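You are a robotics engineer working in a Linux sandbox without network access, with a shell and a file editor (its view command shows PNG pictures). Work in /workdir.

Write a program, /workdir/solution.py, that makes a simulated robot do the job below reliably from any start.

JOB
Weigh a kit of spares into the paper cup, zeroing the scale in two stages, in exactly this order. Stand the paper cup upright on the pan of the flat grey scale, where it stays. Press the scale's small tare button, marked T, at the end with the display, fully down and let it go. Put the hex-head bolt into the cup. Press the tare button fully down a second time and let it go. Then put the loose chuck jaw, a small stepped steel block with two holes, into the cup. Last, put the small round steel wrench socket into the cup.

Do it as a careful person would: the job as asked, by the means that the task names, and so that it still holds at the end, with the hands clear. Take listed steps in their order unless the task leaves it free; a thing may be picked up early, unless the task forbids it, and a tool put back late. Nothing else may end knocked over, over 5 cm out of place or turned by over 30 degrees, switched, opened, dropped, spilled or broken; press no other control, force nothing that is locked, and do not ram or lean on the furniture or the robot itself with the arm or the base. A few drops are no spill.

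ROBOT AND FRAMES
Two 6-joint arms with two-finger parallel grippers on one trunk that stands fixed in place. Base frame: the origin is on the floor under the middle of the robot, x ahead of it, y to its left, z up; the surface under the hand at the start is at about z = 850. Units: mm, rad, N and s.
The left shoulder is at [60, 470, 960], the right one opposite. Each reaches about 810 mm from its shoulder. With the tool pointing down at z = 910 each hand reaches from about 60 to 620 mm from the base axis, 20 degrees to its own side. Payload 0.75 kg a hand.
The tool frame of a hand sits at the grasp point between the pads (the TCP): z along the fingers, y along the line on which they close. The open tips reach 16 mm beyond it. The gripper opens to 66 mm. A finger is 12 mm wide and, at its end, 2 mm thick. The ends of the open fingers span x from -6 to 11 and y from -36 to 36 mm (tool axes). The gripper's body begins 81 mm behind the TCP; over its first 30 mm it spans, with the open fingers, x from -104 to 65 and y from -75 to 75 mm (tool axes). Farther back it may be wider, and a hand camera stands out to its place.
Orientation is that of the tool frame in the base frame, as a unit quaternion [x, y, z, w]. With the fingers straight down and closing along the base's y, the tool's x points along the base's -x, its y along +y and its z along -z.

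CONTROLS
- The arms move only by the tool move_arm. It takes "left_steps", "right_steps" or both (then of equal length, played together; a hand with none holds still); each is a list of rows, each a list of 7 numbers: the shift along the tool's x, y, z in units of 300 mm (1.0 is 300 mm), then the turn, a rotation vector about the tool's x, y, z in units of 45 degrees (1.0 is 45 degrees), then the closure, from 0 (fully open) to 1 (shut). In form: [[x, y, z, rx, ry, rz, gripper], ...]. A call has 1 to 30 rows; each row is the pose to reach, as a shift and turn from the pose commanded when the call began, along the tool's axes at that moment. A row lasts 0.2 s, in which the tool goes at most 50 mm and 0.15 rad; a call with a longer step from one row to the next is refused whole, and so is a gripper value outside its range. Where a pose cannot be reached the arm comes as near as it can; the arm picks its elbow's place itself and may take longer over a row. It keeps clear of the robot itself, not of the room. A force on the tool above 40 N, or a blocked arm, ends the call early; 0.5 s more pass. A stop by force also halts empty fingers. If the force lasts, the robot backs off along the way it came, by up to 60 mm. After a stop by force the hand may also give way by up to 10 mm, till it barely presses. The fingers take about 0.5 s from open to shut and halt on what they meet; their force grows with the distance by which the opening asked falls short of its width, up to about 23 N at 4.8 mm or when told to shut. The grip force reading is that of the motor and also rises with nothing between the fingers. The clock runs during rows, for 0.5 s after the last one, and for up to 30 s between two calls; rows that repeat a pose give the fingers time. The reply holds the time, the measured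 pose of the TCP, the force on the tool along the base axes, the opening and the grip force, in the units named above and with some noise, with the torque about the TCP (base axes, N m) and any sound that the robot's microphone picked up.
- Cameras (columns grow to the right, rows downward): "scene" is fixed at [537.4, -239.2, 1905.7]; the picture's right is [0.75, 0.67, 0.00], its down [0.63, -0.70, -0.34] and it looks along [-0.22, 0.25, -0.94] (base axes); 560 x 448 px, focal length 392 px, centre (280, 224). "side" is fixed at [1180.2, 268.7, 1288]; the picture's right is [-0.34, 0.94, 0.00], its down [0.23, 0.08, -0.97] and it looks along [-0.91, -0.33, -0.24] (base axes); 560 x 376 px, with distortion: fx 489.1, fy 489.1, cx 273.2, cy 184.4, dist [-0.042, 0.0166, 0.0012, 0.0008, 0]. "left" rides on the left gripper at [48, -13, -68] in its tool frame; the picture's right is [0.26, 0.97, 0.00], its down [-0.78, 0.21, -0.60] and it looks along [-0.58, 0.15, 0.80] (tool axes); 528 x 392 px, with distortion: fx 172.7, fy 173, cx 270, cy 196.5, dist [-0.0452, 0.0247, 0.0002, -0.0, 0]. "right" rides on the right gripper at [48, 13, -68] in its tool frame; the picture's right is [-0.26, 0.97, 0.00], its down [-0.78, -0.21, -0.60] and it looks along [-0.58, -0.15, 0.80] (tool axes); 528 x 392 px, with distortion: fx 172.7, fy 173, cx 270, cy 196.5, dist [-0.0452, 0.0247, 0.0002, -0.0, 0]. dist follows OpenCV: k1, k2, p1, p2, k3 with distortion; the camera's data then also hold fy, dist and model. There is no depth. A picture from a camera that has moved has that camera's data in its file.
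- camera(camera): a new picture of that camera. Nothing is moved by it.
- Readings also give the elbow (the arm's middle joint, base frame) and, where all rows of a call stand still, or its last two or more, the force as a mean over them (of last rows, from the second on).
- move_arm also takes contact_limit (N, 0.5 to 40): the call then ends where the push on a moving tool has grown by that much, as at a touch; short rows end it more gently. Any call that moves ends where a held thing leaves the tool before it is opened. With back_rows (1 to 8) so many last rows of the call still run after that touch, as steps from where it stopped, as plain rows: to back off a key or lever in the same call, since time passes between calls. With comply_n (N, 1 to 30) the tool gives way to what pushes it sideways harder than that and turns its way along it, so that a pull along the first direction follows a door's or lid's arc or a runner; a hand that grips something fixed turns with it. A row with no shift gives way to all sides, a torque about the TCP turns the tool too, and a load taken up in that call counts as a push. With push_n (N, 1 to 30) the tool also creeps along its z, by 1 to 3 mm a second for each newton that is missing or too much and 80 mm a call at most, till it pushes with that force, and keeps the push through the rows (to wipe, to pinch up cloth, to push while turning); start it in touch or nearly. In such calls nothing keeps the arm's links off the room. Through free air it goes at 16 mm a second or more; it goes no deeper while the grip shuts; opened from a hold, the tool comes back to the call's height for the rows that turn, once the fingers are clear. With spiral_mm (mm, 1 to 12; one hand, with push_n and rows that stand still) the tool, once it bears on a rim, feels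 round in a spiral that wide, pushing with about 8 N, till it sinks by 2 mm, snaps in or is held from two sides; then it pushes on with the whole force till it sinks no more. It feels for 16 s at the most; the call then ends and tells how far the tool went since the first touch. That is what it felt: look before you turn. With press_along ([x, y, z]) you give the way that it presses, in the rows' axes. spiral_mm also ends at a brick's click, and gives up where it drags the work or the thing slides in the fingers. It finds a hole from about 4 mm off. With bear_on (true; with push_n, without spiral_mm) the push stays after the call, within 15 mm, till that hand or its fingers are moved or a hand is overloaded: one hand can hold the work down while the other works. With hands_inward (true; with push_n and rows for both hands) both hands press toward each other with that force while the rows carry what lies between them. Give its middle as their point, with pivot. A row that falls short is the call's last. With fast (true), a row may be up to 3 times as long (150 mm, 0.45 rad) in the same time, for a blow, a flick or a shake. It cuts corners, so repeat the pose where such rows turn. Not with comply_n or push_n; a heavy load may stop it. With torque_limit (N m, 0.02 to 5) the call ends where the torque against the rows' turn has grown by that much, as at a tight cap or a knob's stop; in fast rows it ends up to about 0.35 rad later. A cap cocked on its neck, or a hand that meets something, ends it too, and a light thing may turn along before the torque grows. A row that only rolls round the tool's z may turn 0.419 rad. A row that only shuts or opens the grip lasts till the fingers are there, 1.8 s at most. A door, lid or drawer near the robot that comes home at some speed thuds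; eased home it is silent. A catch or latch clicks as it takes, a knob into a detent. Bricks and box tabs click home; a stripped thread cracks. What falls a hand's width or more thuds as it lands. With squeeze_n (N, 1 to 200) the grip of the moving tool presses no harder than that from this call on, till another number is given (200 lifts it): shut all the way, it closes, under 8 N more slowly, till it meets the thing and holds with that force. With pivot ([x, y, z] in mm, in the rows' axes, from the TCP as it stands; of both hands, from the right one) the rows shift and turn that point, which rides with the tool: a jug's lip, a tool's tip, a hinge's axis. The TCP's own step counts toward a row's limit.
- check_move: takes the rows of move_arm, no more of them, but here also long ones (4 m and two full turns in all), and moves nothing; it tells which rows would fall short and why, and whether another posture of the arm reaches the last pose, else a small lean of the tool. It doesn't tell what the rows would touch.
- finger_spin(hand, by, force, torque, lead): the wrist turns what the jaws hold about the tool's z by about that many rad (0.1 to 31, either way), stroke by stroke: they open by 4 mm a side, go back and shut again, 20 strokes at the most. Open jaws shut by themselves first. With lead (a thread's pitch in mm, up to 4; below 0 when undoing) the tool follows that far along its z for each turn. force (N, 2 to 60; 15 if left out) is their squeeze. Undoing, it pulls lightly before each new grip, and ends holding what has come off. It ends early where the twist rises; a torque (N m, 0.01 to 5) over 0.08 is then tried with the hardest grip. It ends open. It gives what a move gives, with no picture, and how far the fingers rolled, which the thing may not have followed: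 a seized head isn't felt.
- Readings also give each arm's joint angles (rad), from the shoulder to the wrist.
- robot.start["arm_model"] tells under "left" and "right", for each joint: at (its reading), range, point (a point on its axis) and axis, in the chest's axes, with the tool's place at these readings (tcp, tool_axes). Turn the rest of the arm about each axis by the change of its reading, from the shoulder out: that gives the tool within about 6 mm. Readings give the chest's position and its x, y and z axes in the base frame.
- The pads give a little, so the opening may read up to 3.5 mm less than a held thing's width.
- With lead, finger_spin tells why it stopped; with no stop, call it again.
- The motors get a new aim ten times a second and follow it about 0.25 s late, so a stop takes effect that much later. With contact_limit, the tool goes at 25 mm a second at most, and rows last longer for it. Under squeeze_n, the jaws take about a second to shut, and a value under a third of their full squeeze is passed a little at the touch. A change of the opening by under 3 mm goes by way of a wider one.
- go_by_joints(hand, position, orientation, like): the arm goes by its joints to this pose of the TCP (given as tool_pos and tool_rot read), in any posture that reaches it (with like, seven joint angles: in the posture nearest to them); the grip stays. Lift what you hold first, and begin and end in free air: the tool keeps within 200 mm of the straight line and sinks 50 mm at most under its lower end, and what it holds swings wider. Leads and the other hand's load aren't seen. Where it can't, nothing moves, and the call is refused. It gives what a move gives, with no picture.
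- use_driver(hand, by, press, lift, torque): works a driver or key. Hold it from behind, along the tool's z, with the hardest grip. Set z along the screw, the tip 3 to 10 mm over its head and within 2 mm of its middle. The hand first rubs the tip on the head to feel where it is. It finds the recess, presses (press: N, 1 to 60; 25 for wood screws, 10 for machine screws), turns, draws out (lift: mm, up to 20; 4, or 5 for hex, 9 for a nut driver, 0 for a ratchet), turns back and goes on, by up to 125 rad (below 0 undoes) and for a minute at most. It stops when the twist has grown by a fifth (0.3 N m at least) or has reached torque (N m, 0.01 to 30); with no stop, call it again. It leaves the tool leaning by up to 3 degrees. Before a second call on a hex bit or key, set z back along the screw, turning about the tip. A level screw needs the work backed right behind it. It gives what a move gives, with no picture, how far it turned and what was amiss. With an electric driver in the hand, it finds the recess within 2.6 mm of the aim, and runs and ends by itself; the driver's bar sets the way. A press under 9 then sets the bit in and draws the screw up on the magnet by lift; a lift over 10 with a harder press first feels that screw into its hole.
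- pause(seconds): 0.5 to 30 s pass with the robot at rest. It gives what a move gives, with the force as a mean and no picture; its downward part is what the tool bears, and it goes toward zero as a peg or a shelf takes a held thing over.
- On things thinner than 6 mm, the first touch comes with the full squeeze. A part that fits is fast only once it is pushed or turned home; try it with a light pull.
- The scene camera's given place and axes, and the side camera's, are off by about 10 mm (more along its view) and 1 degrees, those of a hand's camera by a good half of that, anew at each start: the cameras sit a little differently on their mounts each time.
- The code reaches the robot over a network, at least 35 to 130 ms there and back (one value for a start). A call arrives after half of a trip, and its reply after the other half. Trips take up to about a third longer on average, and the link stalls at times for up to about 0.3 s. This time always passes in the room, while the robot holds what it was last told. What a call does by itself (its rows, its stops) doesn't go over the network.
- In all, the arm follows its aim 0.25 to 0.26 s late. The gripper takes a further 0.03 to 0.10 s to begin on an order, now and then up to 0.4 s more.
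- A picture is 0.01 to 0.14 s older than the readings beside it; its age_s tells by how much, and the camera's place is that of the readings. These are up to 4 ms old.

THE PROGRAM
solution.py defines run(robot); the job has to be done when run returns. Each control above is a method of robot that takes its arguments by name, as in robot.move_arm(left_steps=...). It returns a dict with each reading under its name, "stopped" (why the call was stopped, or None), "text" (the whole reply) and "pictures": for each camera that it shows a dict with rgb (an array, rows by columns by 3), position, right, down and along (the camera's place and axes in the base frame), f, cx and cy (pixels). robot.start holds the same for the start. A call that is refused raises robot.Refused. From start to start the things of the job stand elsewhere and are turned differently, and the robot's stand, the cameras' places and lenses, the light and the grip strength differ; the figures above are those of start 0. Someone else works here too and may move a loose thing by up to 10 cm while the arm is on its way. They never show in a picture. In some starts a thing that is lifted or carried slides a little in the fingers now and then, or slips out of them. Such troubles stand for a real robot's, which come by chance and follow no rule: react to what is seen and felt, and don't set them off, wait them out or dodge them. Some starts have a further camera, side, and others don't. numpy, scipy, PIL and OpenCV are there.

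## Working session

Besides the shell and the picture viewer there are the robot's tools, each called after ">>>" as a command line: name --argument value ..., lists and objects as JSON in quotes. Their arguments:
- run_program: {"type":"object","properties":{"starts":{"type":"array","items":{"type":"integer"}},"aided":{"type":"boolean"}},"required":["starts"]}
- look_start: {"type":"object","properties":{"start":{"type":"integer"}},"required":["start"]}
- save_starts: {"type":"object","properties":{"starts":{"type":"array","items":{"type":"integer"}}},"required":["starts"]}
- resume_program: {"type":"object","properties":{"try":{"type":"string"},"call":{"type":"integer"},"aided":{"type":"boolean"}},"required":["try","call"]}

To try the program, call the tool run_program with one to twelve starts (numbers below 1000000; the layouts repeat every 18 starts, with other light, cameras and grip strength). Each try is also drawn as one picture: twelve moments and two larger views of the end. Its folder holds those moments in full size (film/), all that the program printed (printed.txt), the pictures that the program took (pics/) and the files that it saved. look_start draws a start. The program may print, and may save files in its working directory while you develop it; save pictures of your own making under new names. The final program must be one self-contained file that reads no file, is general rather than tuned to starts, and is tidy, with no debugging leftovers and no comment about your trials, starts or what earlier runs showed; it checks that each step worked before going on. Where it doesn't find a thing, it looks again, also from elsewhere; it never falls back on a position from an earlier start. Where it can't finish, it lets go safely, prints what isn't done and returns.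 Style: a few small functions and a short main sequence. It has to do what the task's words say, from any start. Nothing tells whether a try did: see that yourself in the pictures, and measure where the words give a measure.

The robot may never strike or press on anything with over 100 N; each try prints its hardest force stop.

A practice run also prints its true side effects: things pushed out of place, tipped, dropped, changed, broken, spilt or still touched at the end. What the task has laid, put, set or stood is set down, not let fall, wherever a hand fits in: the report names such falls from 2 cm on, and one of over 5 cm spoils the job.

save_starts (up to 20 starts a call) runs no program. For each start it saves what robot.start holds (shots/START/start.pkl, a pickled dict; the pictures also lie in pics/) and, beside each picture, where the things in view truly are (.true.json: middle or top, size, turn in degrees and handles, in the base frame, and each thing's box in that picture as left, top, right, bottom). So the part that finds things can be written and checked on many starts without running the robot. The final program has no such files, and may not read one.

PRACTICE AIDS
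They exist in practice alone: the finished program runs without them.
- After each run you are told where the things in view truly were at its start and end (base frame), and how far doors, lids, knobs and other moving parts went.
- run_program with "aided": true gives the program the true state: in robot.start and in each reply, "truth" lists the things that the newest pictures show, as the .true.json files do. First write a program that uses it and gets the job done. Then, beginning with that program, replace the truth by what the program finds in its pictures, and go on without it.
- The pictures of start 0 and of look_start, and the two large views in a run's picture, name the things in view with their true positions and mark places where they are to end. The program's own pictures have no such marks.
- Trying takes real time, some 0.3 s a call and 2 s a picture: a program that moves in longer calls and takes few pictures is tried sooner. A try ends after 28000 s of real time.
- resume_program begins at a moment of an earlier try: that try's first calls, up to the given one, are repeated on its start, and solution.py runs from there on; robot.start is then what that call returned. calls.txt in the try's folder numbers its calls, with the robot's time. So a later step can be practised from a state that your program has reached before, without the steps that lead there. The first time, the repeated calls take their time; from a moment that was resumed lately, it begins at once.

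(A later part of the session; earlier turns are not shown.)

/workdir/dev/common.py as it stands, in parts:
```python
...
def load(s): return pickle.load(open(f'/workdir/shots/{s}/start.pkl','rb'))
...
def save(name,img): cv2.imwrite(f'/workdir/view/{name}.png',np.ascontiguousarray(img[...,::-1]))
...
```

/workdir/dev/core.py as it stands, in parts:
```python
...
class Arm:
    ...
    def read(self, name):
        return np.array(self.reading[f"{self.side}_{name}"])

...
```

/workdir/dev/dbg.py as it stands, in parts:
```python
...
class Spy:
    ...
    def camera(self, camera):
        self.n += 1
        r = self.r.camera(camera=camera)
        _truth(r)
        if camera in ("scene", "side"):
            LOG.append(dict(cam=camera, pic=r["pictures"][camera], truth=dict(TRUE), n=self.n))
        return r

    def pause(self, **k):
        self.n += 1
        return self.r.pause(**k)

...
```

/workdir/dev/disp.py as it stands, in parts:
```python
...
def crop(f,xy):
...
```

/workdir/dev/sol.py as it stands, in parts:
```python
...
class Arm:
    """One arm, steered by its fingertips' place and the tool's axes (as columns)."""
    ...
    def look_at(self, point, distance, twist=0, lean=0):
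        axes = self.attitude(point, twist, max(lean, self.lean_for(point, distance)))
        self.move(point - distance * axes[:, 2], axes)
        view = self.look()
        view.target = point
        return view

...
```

View /tmp/disp.png

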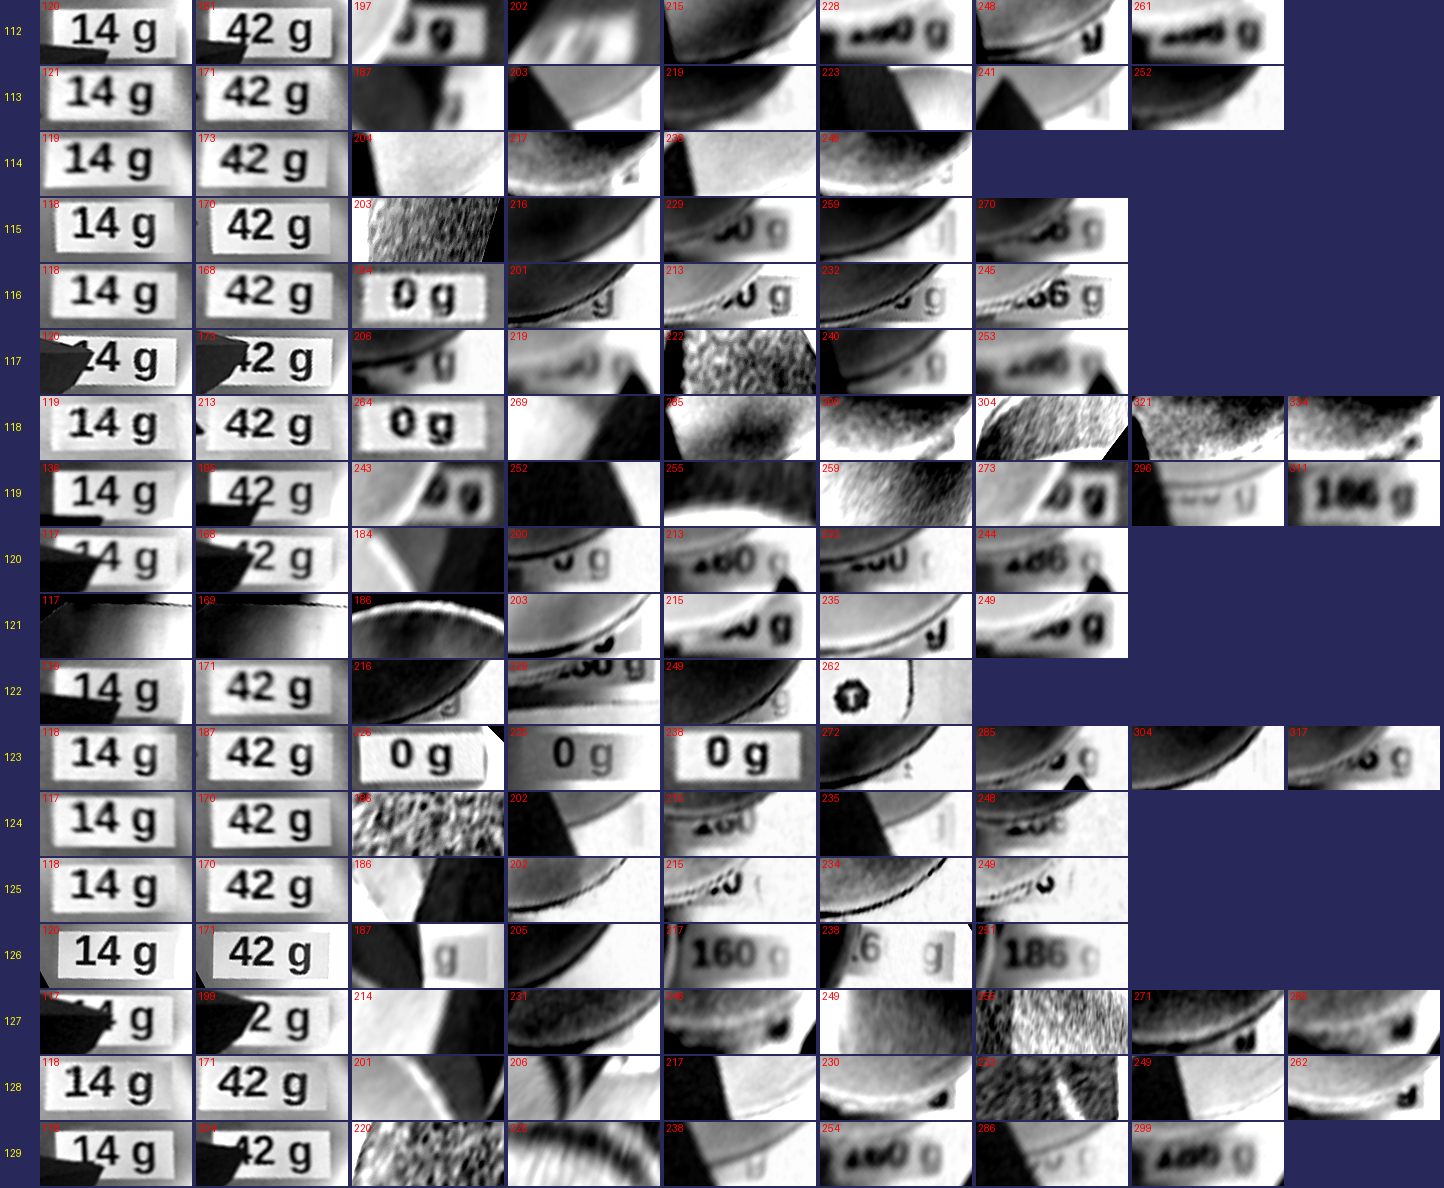

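```bash
cd /workdir && cat > dev/probe_disp.py <<'EOF'


def run(robot):
    import pickle
    start = pickle.load(open('/workdir/runs/021_start111/log.pkl', 'rb'))['start']
    truth = robot.camera(camera="scene")["truth"]
    button = np.array([t["centre"] for t in truth if t["name"] == "parts scale tare button"][0], float)
    class R: pass
    R.start = start
    arm = Arm(R, "left")
    arm.robot, arm.reading = robot, robot.pause(seconds=0.5)
    arm.look_at(button + (55, 0, 0), 200, 0, 25)
EOF
cat dev/sol.py dev/probe_disp.py > solution.py; for s in 026_start113 026_start114 027_start121 027_start125 027_start127 027_start128; do echo $s $(tail -1 runs/$s/calls.txt); done
```

```text
026_start113 222 373.1 s move_arm
026_start114 219 372.5 s move_arm
027_start121 220 372.6 s move_arm
027_start125 219 369.7 s move_arm
027_start127 253 410.3 s move_arm
027_start128 232 363.6 s move_arm
```

>>> resume_program --try "027_start127" --call 253 --aided true

```text
start 127: the program ran to its end; ended at 415 s after 5 calls; force stops 0; side effects: none; picture: runs/030_start127/film.png
truly, at the start (base frame, mm): paper cup middle [377.0, 388.0, 906.0], turned 155.0 degrees; parts scale pan top [366.0, 82.0, 868.0], turned -180.0 degrees; parts scale tare button middle [311.0, 186.0, 869.0], slid to -0.0 (shut 0.0, open 2.0); bolt middle [392.0, -229.0, 859.0], turned -112.0 degrees; spare chuck jaw middle [311.0, -76.0, 868.0], turned -3.0 degrees; socket middle [446.0, -47.0, 864.0], turned -108.0 degrees; parts scale middle [366.0, 100.0, 859.0], turned -180.0 degrees; pin gauge middle [531.0, -576.0, 893.0], turned -90.0 degrees; hex key middle [516.0, -450.0, 852.0], turned -78.0 degrees; pin gauge middle [531.0, -608.0, 893.0], turned -90.0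 degrees; pin gauge middle [531.0, -640.0, 893.0], turned -90.0 degrees; pin gauge middle [531.0, -672.0, 893.0], turned -90.0 degrees; pin gauge block middle [531.0, -640.0, 865.0], turned -90.0 degrees; pin gauge middle [531.0, -704.0, 893.0], turned -90.0 degrees; parts tray middle [603.0, 275.0, 867.0], turned -90.0 degrees; tool holder middle [330.0, -855.0, 937.0], turned -90.0 degrees
truly, at the end (base frame, mm): paper cup middle [340.0, 55.0, 924.0], turned 123.0 degrees; parts scale pan top [366.0, 82.0, 868.0], turned -180.0 degrees; parts scale tare button middle [311.0, 186.0, 869.0], slid to -0.0 (shut 0.0, open 2.0); bolt middle [340.0, 55.0, 889.0], turned -116.0 degrees; spare chuck jaw middle [337.0, 51.0, 913.0], turned 64.0 degrees; socket middle [325.0, 47.0, 931.0], turned -61.0 degrees; parts scale middle [366.0, 100.0, 859.0], turned -180.0 degrees; left table drawer middle [432.0, 240.0, 726.0], slid to 0.0 (shut 0.0, open 320.0); parts tray middle [603.0, 275.0, 867.0], turned -90.0 degrees; hex key middle [516.0, -450.0, 852.0], turned -78.0 degrees; pin gauge middle [531.0, -576.0, 893.0], turned -90.0 degrees; raw casting middle [531.0, 527.0, 898.0], turned -87.0 degrees; machined pump housing middle [661.0, 344.0, 898.0], turned -87.0 degrees; pin gauge middle [531.0, -672.0, 893.0], turned -90.0 degrees; pin gauge block middle [531.0, -640.0, 865.0], turned -90.0 degrees
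truly, parts that move: parts scale tare button slides from 0 (shut) to 2 (open) mm: -0 at the start, -0 to 2 on the way, -0 at the end; left table drawer slides from 0 (shut) to 320 (open) mm: 0 at the start, 0 to 0 on the way, 0 at the end; right table drawer slides from 0 (shut) to 320 (open) mm: 0 at the start, 0 to 0 on the way, 0 at the end
```

>>> resume_program --try "027_start128" --call 232 --aided true

```text
start 128: the program ran to its end; ended at 369 s after 5 calls; force stops 0; side effects: none; picture: runs/031_start128/film.png
truly, at the start (base frame, mm): paper cup middle [378.0, 148.0, 906.0], turned 13.0 degrees; parts scale pan top [450.0, -157.0, 868.0], turned 180.0 degrees; parts scale tare button middle [395.0, -53.0, 869.0], slid to -0.0 (shut 0.0, open 2.0); bolt middle [447.0, -325.0, 859.0], turned -156.0 degrees; spare chuck jaw middle [323.0, -260.0, 868.0], turned -104.0 degrees; socket middle [371.0, -335.0, 864.0], turned -131.0 degrees; parts scale middle [450.0, -139.0, 859.0], turned 180.0 degrees; red-marked casting middle [614.0, 425.0, 898.0], turned -92.0 degrees; raw casting middle [615.0, 288.0, 898.0], turned -87.0 degrees
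truly, at the end (base frame, mm): paper cup middle [430.0, -134.0, 924.0], turned 5.0 degrees; parts scale pan top [450.0, -157.0, 868.0], turned 180.0 degrees; parts scale tare button middle [395.0, -53.0, 869.0], slid to -0.0 (shut 0.0, open 2.0); bolt middle [430.0, -134.0, 890.0], turned -137.0 degrees; spare chuck jaw middle [420.0, -130.0, 909.0], turned -103.0 degrees; socket middle [445.0, -141.0, 893.0], turned -40.0 degrees; parts scale middle [450.0, -139.0, 859.0], turned 180.0 degrees; left table drawer middle [432.0, 40.0, 726.0], slid to 0.0 (shut 0.0, open 320.0); parts tray middle [687.0, 36.0, 867.0], turned -90.0 degrees; raw casting middle [615.0, 288.0, 898.0], turned -87.0 degrees; machined pump housing middle [745.0, 105.0, 898.0], turned -87.0 degrees
truly, parts that move: parts scale tare button slides from 0 (shut) to 2 (open) mm: -0 at the start, -0 to 2 on the way, -0 at the end; left table drawer slides from 0 (shut) to 320 (open) mm: 0 at the start, 0 to 0 on the way, 0 at the end; right table drawer slides from 0 (shut) to 320 (open) mm: 0 at the start, 0 to 0 on the way, 0 at the end; air valve lever turns from 90 (shut) to 0 (open) degrees: 0 at the start, 0 to 0 on the way, 0 at the end
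```

>>> resume_program --try "027_start121" --call 220 --aided true

```text
start 121: the program ran to its end; ended at 377 s after 5 calls; force stops 0; side effects: none; picture: runs/032_start121/film.png
truly, at the start (base frame, mm): paper cup middle [382.0, 317.0, 906.0], turned -7.0 degrees; parts scale pan top [426.0, 32.0, 868.0], turned -180.0 degrees; parts scale tare button middle [371.0, 136.0, 869.0], slid to -0.0 (shut 0.0, open 2.0); bolt middle [419.0, -115.0, 859.0], turned -155.0 degrees; spare chuck jaw middle [451.0, -183.0, 868.0], turned 80.0 degrees; socket middle [384.0, -208.0, 864.0], turned 142.0 degrees; parts scale middle [426.0, 50.0, 859.0], turned -180.0 degrees
truly, at the end (base frame, mm): paper cup middle [404.0, 5.0, 924.0], turned -30.0 degrees; parts scale pan top [426.0, 32.0, 868.0], turned -180.0 degrees; parts scale tare button middle [371.0, 136.0, 869.0], slid to -0.0 (shut 0.0, open 2.0); bolt middle [403.0, 5.0, 890.0], turned -122.0 degrees; spare chuck jaw middle [412.0, -4.0, 911.0], turned 55.0 degrees; socket middle [391.0, 12.0, 912.0], turned 149.0 degrees; parts scale middle [426.0, 50.0, 859.0], turned -180.0 degrees; left table drawer middle [482.0, 190.0, 726.0], slid to 0.0 (shut 0.0, open 320.0); parts tray middle [663.0, 225.0, 867.0], turned -90.0 degrees; raw casting middle [591.0, 477.0, 898.0], turned -87.0 degrees; machined pump housing middle [721.0, 294.0, 898.0], turned -87.0 degrees; hex key middle [576.0, -500.0, 852.0], turned -78.0 degrees
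truly, parts that move: parts scale tare button slides from 0 (shut) to 2 (open) mm: -0 at the start, -0 to 2 on the way, -0 at the end; left table drawer slides from 0 (shut) to 320 (open) mm: 0 at the start, 0 to 0 on the way, 0 at the end; right table drawer slides from 0 (shut) to 320 (open) mm: 0 at the start, 0 to 0 on the way, 0 at the end
```

>>> resume_program --try "027_start125" --call 219 --aided true

```text
start 125: the program ran to its end; ended at 375 s after 5 calls; force stops 0; side effects: none; picture: runs/033_start125/film.png
truly, at the start (base frame, mm): paper cup middle [330.0, 203.0, 906.0], turned -28.0 degrees; parts scale pan top [375.0, -18.0, 868.0], turned -180.0 degrees; parts scale tare button middle [320.0, 86.0, 869.0], slid to -0.0 (shut 0.0, open 2.0); bolt middle [479.0, -306.0, 859.0], turned 19.0 degrees; spare chuck jaw middle [312.0, -182.0, 868.0], turned 144.0 degrees; socket middle [305.0, -324.0, 864.0], turned 141.0 degrees; parts scale middle [375.0, 0.0, 859.0], turned -180.0 degrees
truly, at the end (base frame, mm): paper cup middle [376.0, -20.0, 924.0], turned -31.0 degrees; parts scale pan top [375.0, -18.0, 868.0], turned -180.0 degrees; parts scale tare button middle [320.0, 86.0, 869.0], slid to -0.0 (shut 0.0, open 2.0); bolt middle [377.0, -21.0, 892.0], turned 51.0 degrees; spare chuck jaw middle [377.0, -22.0, 915.0], turned -125.0 degrees; socket middle [375.0, -12.0, 937.0], turned 143.0 degrees; parts scale middle [375.0, 0.0, 859.0], turned -180.0 degrees; left table drawer middle [432.0, 140.0, 726.0], slid to 0.0 (shut 0.0, open 320.0); parts tray middle [612.0, 175.0, 867.0], turned -90.0 degrees; raw casting middle [540.0, 427.0, 898.0], turned -87.0 degrees; machined pump housing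 middle [670.0, 244.0, 898.0], turned -87.0 degrees; hex key middle [525.0, -550.0, 852.0], turned -78.0 degrees
truly, parts that move: parts scale tare button slides from 0 (shut) to 2 (open) mm: -0 at the start, -0 to 2 on the way, -0 at the end; left table drawer slides from 0 (shut) to 320 (open) mm: 0 at the start, 0 to 0 on the way, 0 at the end; right table drawer slides from 0 (shut) to 320 (open) mm: 0 at the start, 0 to 0 on the way, 0 at the end
```

>>> resume_program --try "026_start113" --call 222 --aided true

```text
start 113: the program ran to its end; ended at 378 s after 5 calls; force stops 0; side effects: none; picture: runs/034_start113/film.png
truly, at the start (base frame, mm): paper cup middle [293.0, 205.0, 906.0], turned 104.0 degrees; parts scale pan top [350.0, -18.0, 868.0], turned 180.0 degrees; parts scale tare button middle [295.0, 86.0, 869.0], slid to -0.0 (shut 0.0, open 2.0); bolt middle [428.0, -326.0, 859.0], turned -51.0 degrees; spare chuck jaw middle [269.0, -197.0, 868.0], turned 136.0 degrees; socket middle [411.0, -180.0, 864.0], turned 1.0 degrees; parts scale middle [350.0, 0.0, 859.0], turned 180.0 degrees; parts tray middle [587.0, 175.0, 867.0], turned -90.0 degrees; machined pump housing middle [647.0, -271.0, 894.0], turned -84.0 degrees; left table drawer middle [382.0, 140.0, 726.0], slid to 0.0 (shut 0.0, open 320.0)
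truly, at the end (base frame, mm): paper cup middle [351.0, -17.0, 924.0], turned 97.0 degrees; parts scale pan top [350.0, -18.0, 868.0], turned -180.0 degrees; parts scale tare button middle [295.0, 86.0, 869.0], slid to -0.0 (shut 0.0, open 2.0); bolt middle [352.0, -17.0, 891.0], turned 57.0 degrees; spare chuck jaw middle [353.0, -12.0, 914.0], turned 55.0 degrees; socket middle [353.0, -1.0, 933.0], turned 16.0 degrees; parts scale middle [350.0, 0.0, 859.0], turned -180.0 degrees; left table drawer middle [382.0, 140.0, 726.0], slid to 0.0 (shut 0.0, open 320.0); parts tray middle [587.0, 175.0, 867.0], turned -90.0 degrees; raw casting middle [515.0, 427.0, 898.0], turned -87.0 degrees; machined pump housing middle [645.0, 244.0, 898.0], turned -87.0 degrees; hex key middle [500.0, -550.0, 852.0], turned -78.0 degrees
truly, parts that move: parts scale tare button slides from 0 (shut) to 2 (open) mm: -0 at the start, -0 to 2 on the way, -0 at the end; left table drawer slides from 0 (shut) to 320 (open) mm: 0 at the start, 0 to 0 on the way, 0 at the end; right table drawer slides from 0 (shut) to 320 (open) mm: 0 at the start, 0 to 0 on the way, 0 at the end
```

>>> resume_program --try "026_start114" --call 219 --aided true

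```text
start 114: the program ran to its end; ended at 378 s after 5 calls; force stops 0; side effects: none; picture: runs/035_start114/film.png
truly, at the start (base frame, mm): paper cup middle [474.0, 126.0, 906.0], turned -66.0 degrees; parts scale pan top [450.0, -133.0, 868.0], turned 180.0 degrees; parts scale tare button middle [395.0, -29.0, 869.0], slid to -0.0 (shut 0.0, open 2.0); bolt middle [447.0, -453.0, 859.0], turned -95.0 degrees; spare chuck jaw middle [360.0, -379.0, 868.0], turned 180.0 degrees; socket middle [301.0, -381.0, 864.0], turned 57.0 degrees; parts scale middle [450.0, -115.0, 859.0], turned 180.0 degrees; red-marked casting middle [614.0, 449.0, 898.0], turned -92.0 degrees; raw casting middle [615.0, 312.0, 898.0], turned -87.0 degrees
truly, at the end (base frame, mm): paper cup middle [428.0, -110.0, 924.0], turned -83.0 degrees; parts scale pan top [450.0, -133.0, 868.0], turned -180.0 degrees; parts scale tare button middle [395.0, -29.0, 869.0], slid to -0.0 (shut 0.0, open 2.0); bolt middle [428.0, -110.0, 892.0], turned -136.0 degrees; spare chuck jaw middle [424.0, -110.0, 913.0], turned -133.0 degrees; socket middle [425.0, -111.0, 935.0], turned 81.0 degrees; parts scale middle [450.0, -115.0, 859.0], turned -180.0 degrees; left table drawer middle [432.0, 90.0, 726.0], slid to 0.0 (shut 0.0, open 320.0); parts tray middle [687.0, 60.0, 867.0], turned -90.0 degrees; raw casting middle [615.0, 312.0, 898.0], turned -87.0 degrees; machined pump housing middle [745.0, 129.0, 898.0], turned -87.0 degrees
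truly, parts that move: parts scale tare button slides from 0 (shut) to 2 (open) mm: -0 at the start, -0 to 2 on the way, -0 at the end; left table drawer slides from 0 (shut) to 320 (open) mm: 0 at the start, 0 to 0 on the way, 0 at the end; right table drawer slides from 0 (shut) to 320 (open) mm: 0 at the start, 0 to 0 on the way, 0 at the end; air valve lever turns from 90 (shut) to 0 (open) degrees: 0 at the start, 0 to 0 on the way, 0 at the end
```

```bash
cd /workdir && cp dev/sol.py solution.py && python3 - <<'EOF'
from PIL import Image, ImageDraw
import glob
ds=sorted(glob.glob('runs/03[0-5]_*'))
im=Image.new('RGB',(420*3,230*2)); d=ImageDraw.Draw(im)
for i,r in enumerate(ds):
    f=sorted(glob.glob(r+'/pics/*_left.png'))[-1]
    im.paste(Image.open(f).convert('RGB').crop((120,10,400,163)).resize((420,230),Image.LANCZOS),((i%3)*420,(i//3)*230)); d.text(((i%3)*420+3,(i//3)*230+3),r[-3:],fill=(255,0,0))
im.save('/tmp/final_disp.png')
EOF
```

```text
(no output)
```

View /tmp/final_disp.png

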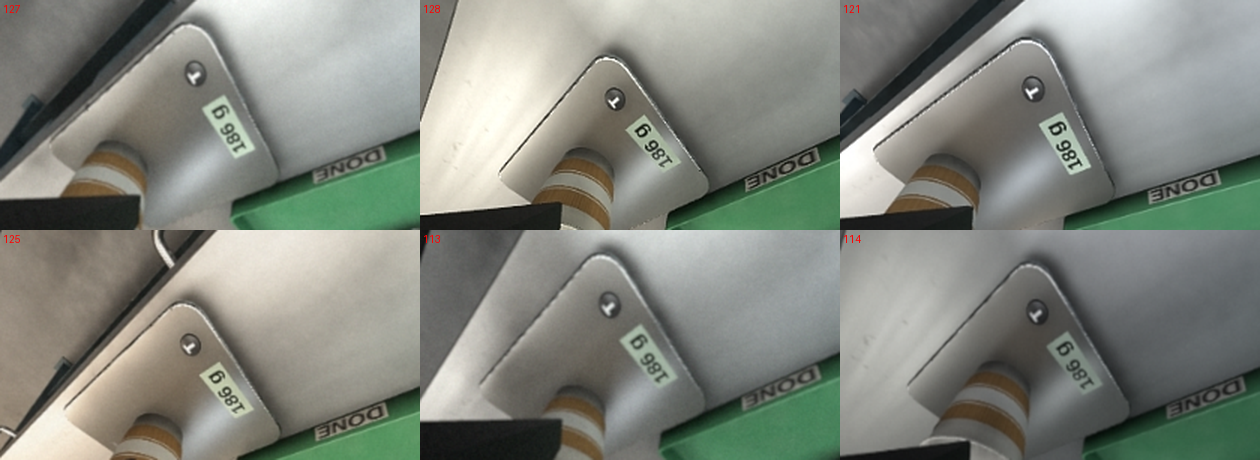

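```bash
cd /workdir && cmp solution.py runs/026_start112/solution.py && cmp solution.py runs/027_start129/solution.py && echo identical; python3 -c "import ast;ast.parse(open('solution.py').read());print('parses')"; grep -n -i -E "truth|pickle|open\(|debug|imread|np\.load|runs/" solution.py; grep -n "print(" solution.py; wc -l solution.py
```

```text
identical
parses
774:        print(f"The {name} slipped out over the cup and isn't on the bench, so it is taken to lie inside.")
800:        print(f"Stopped: {why}. Not done: {', '.join(step[0] for step in steps)}.")
801 solution.py
```

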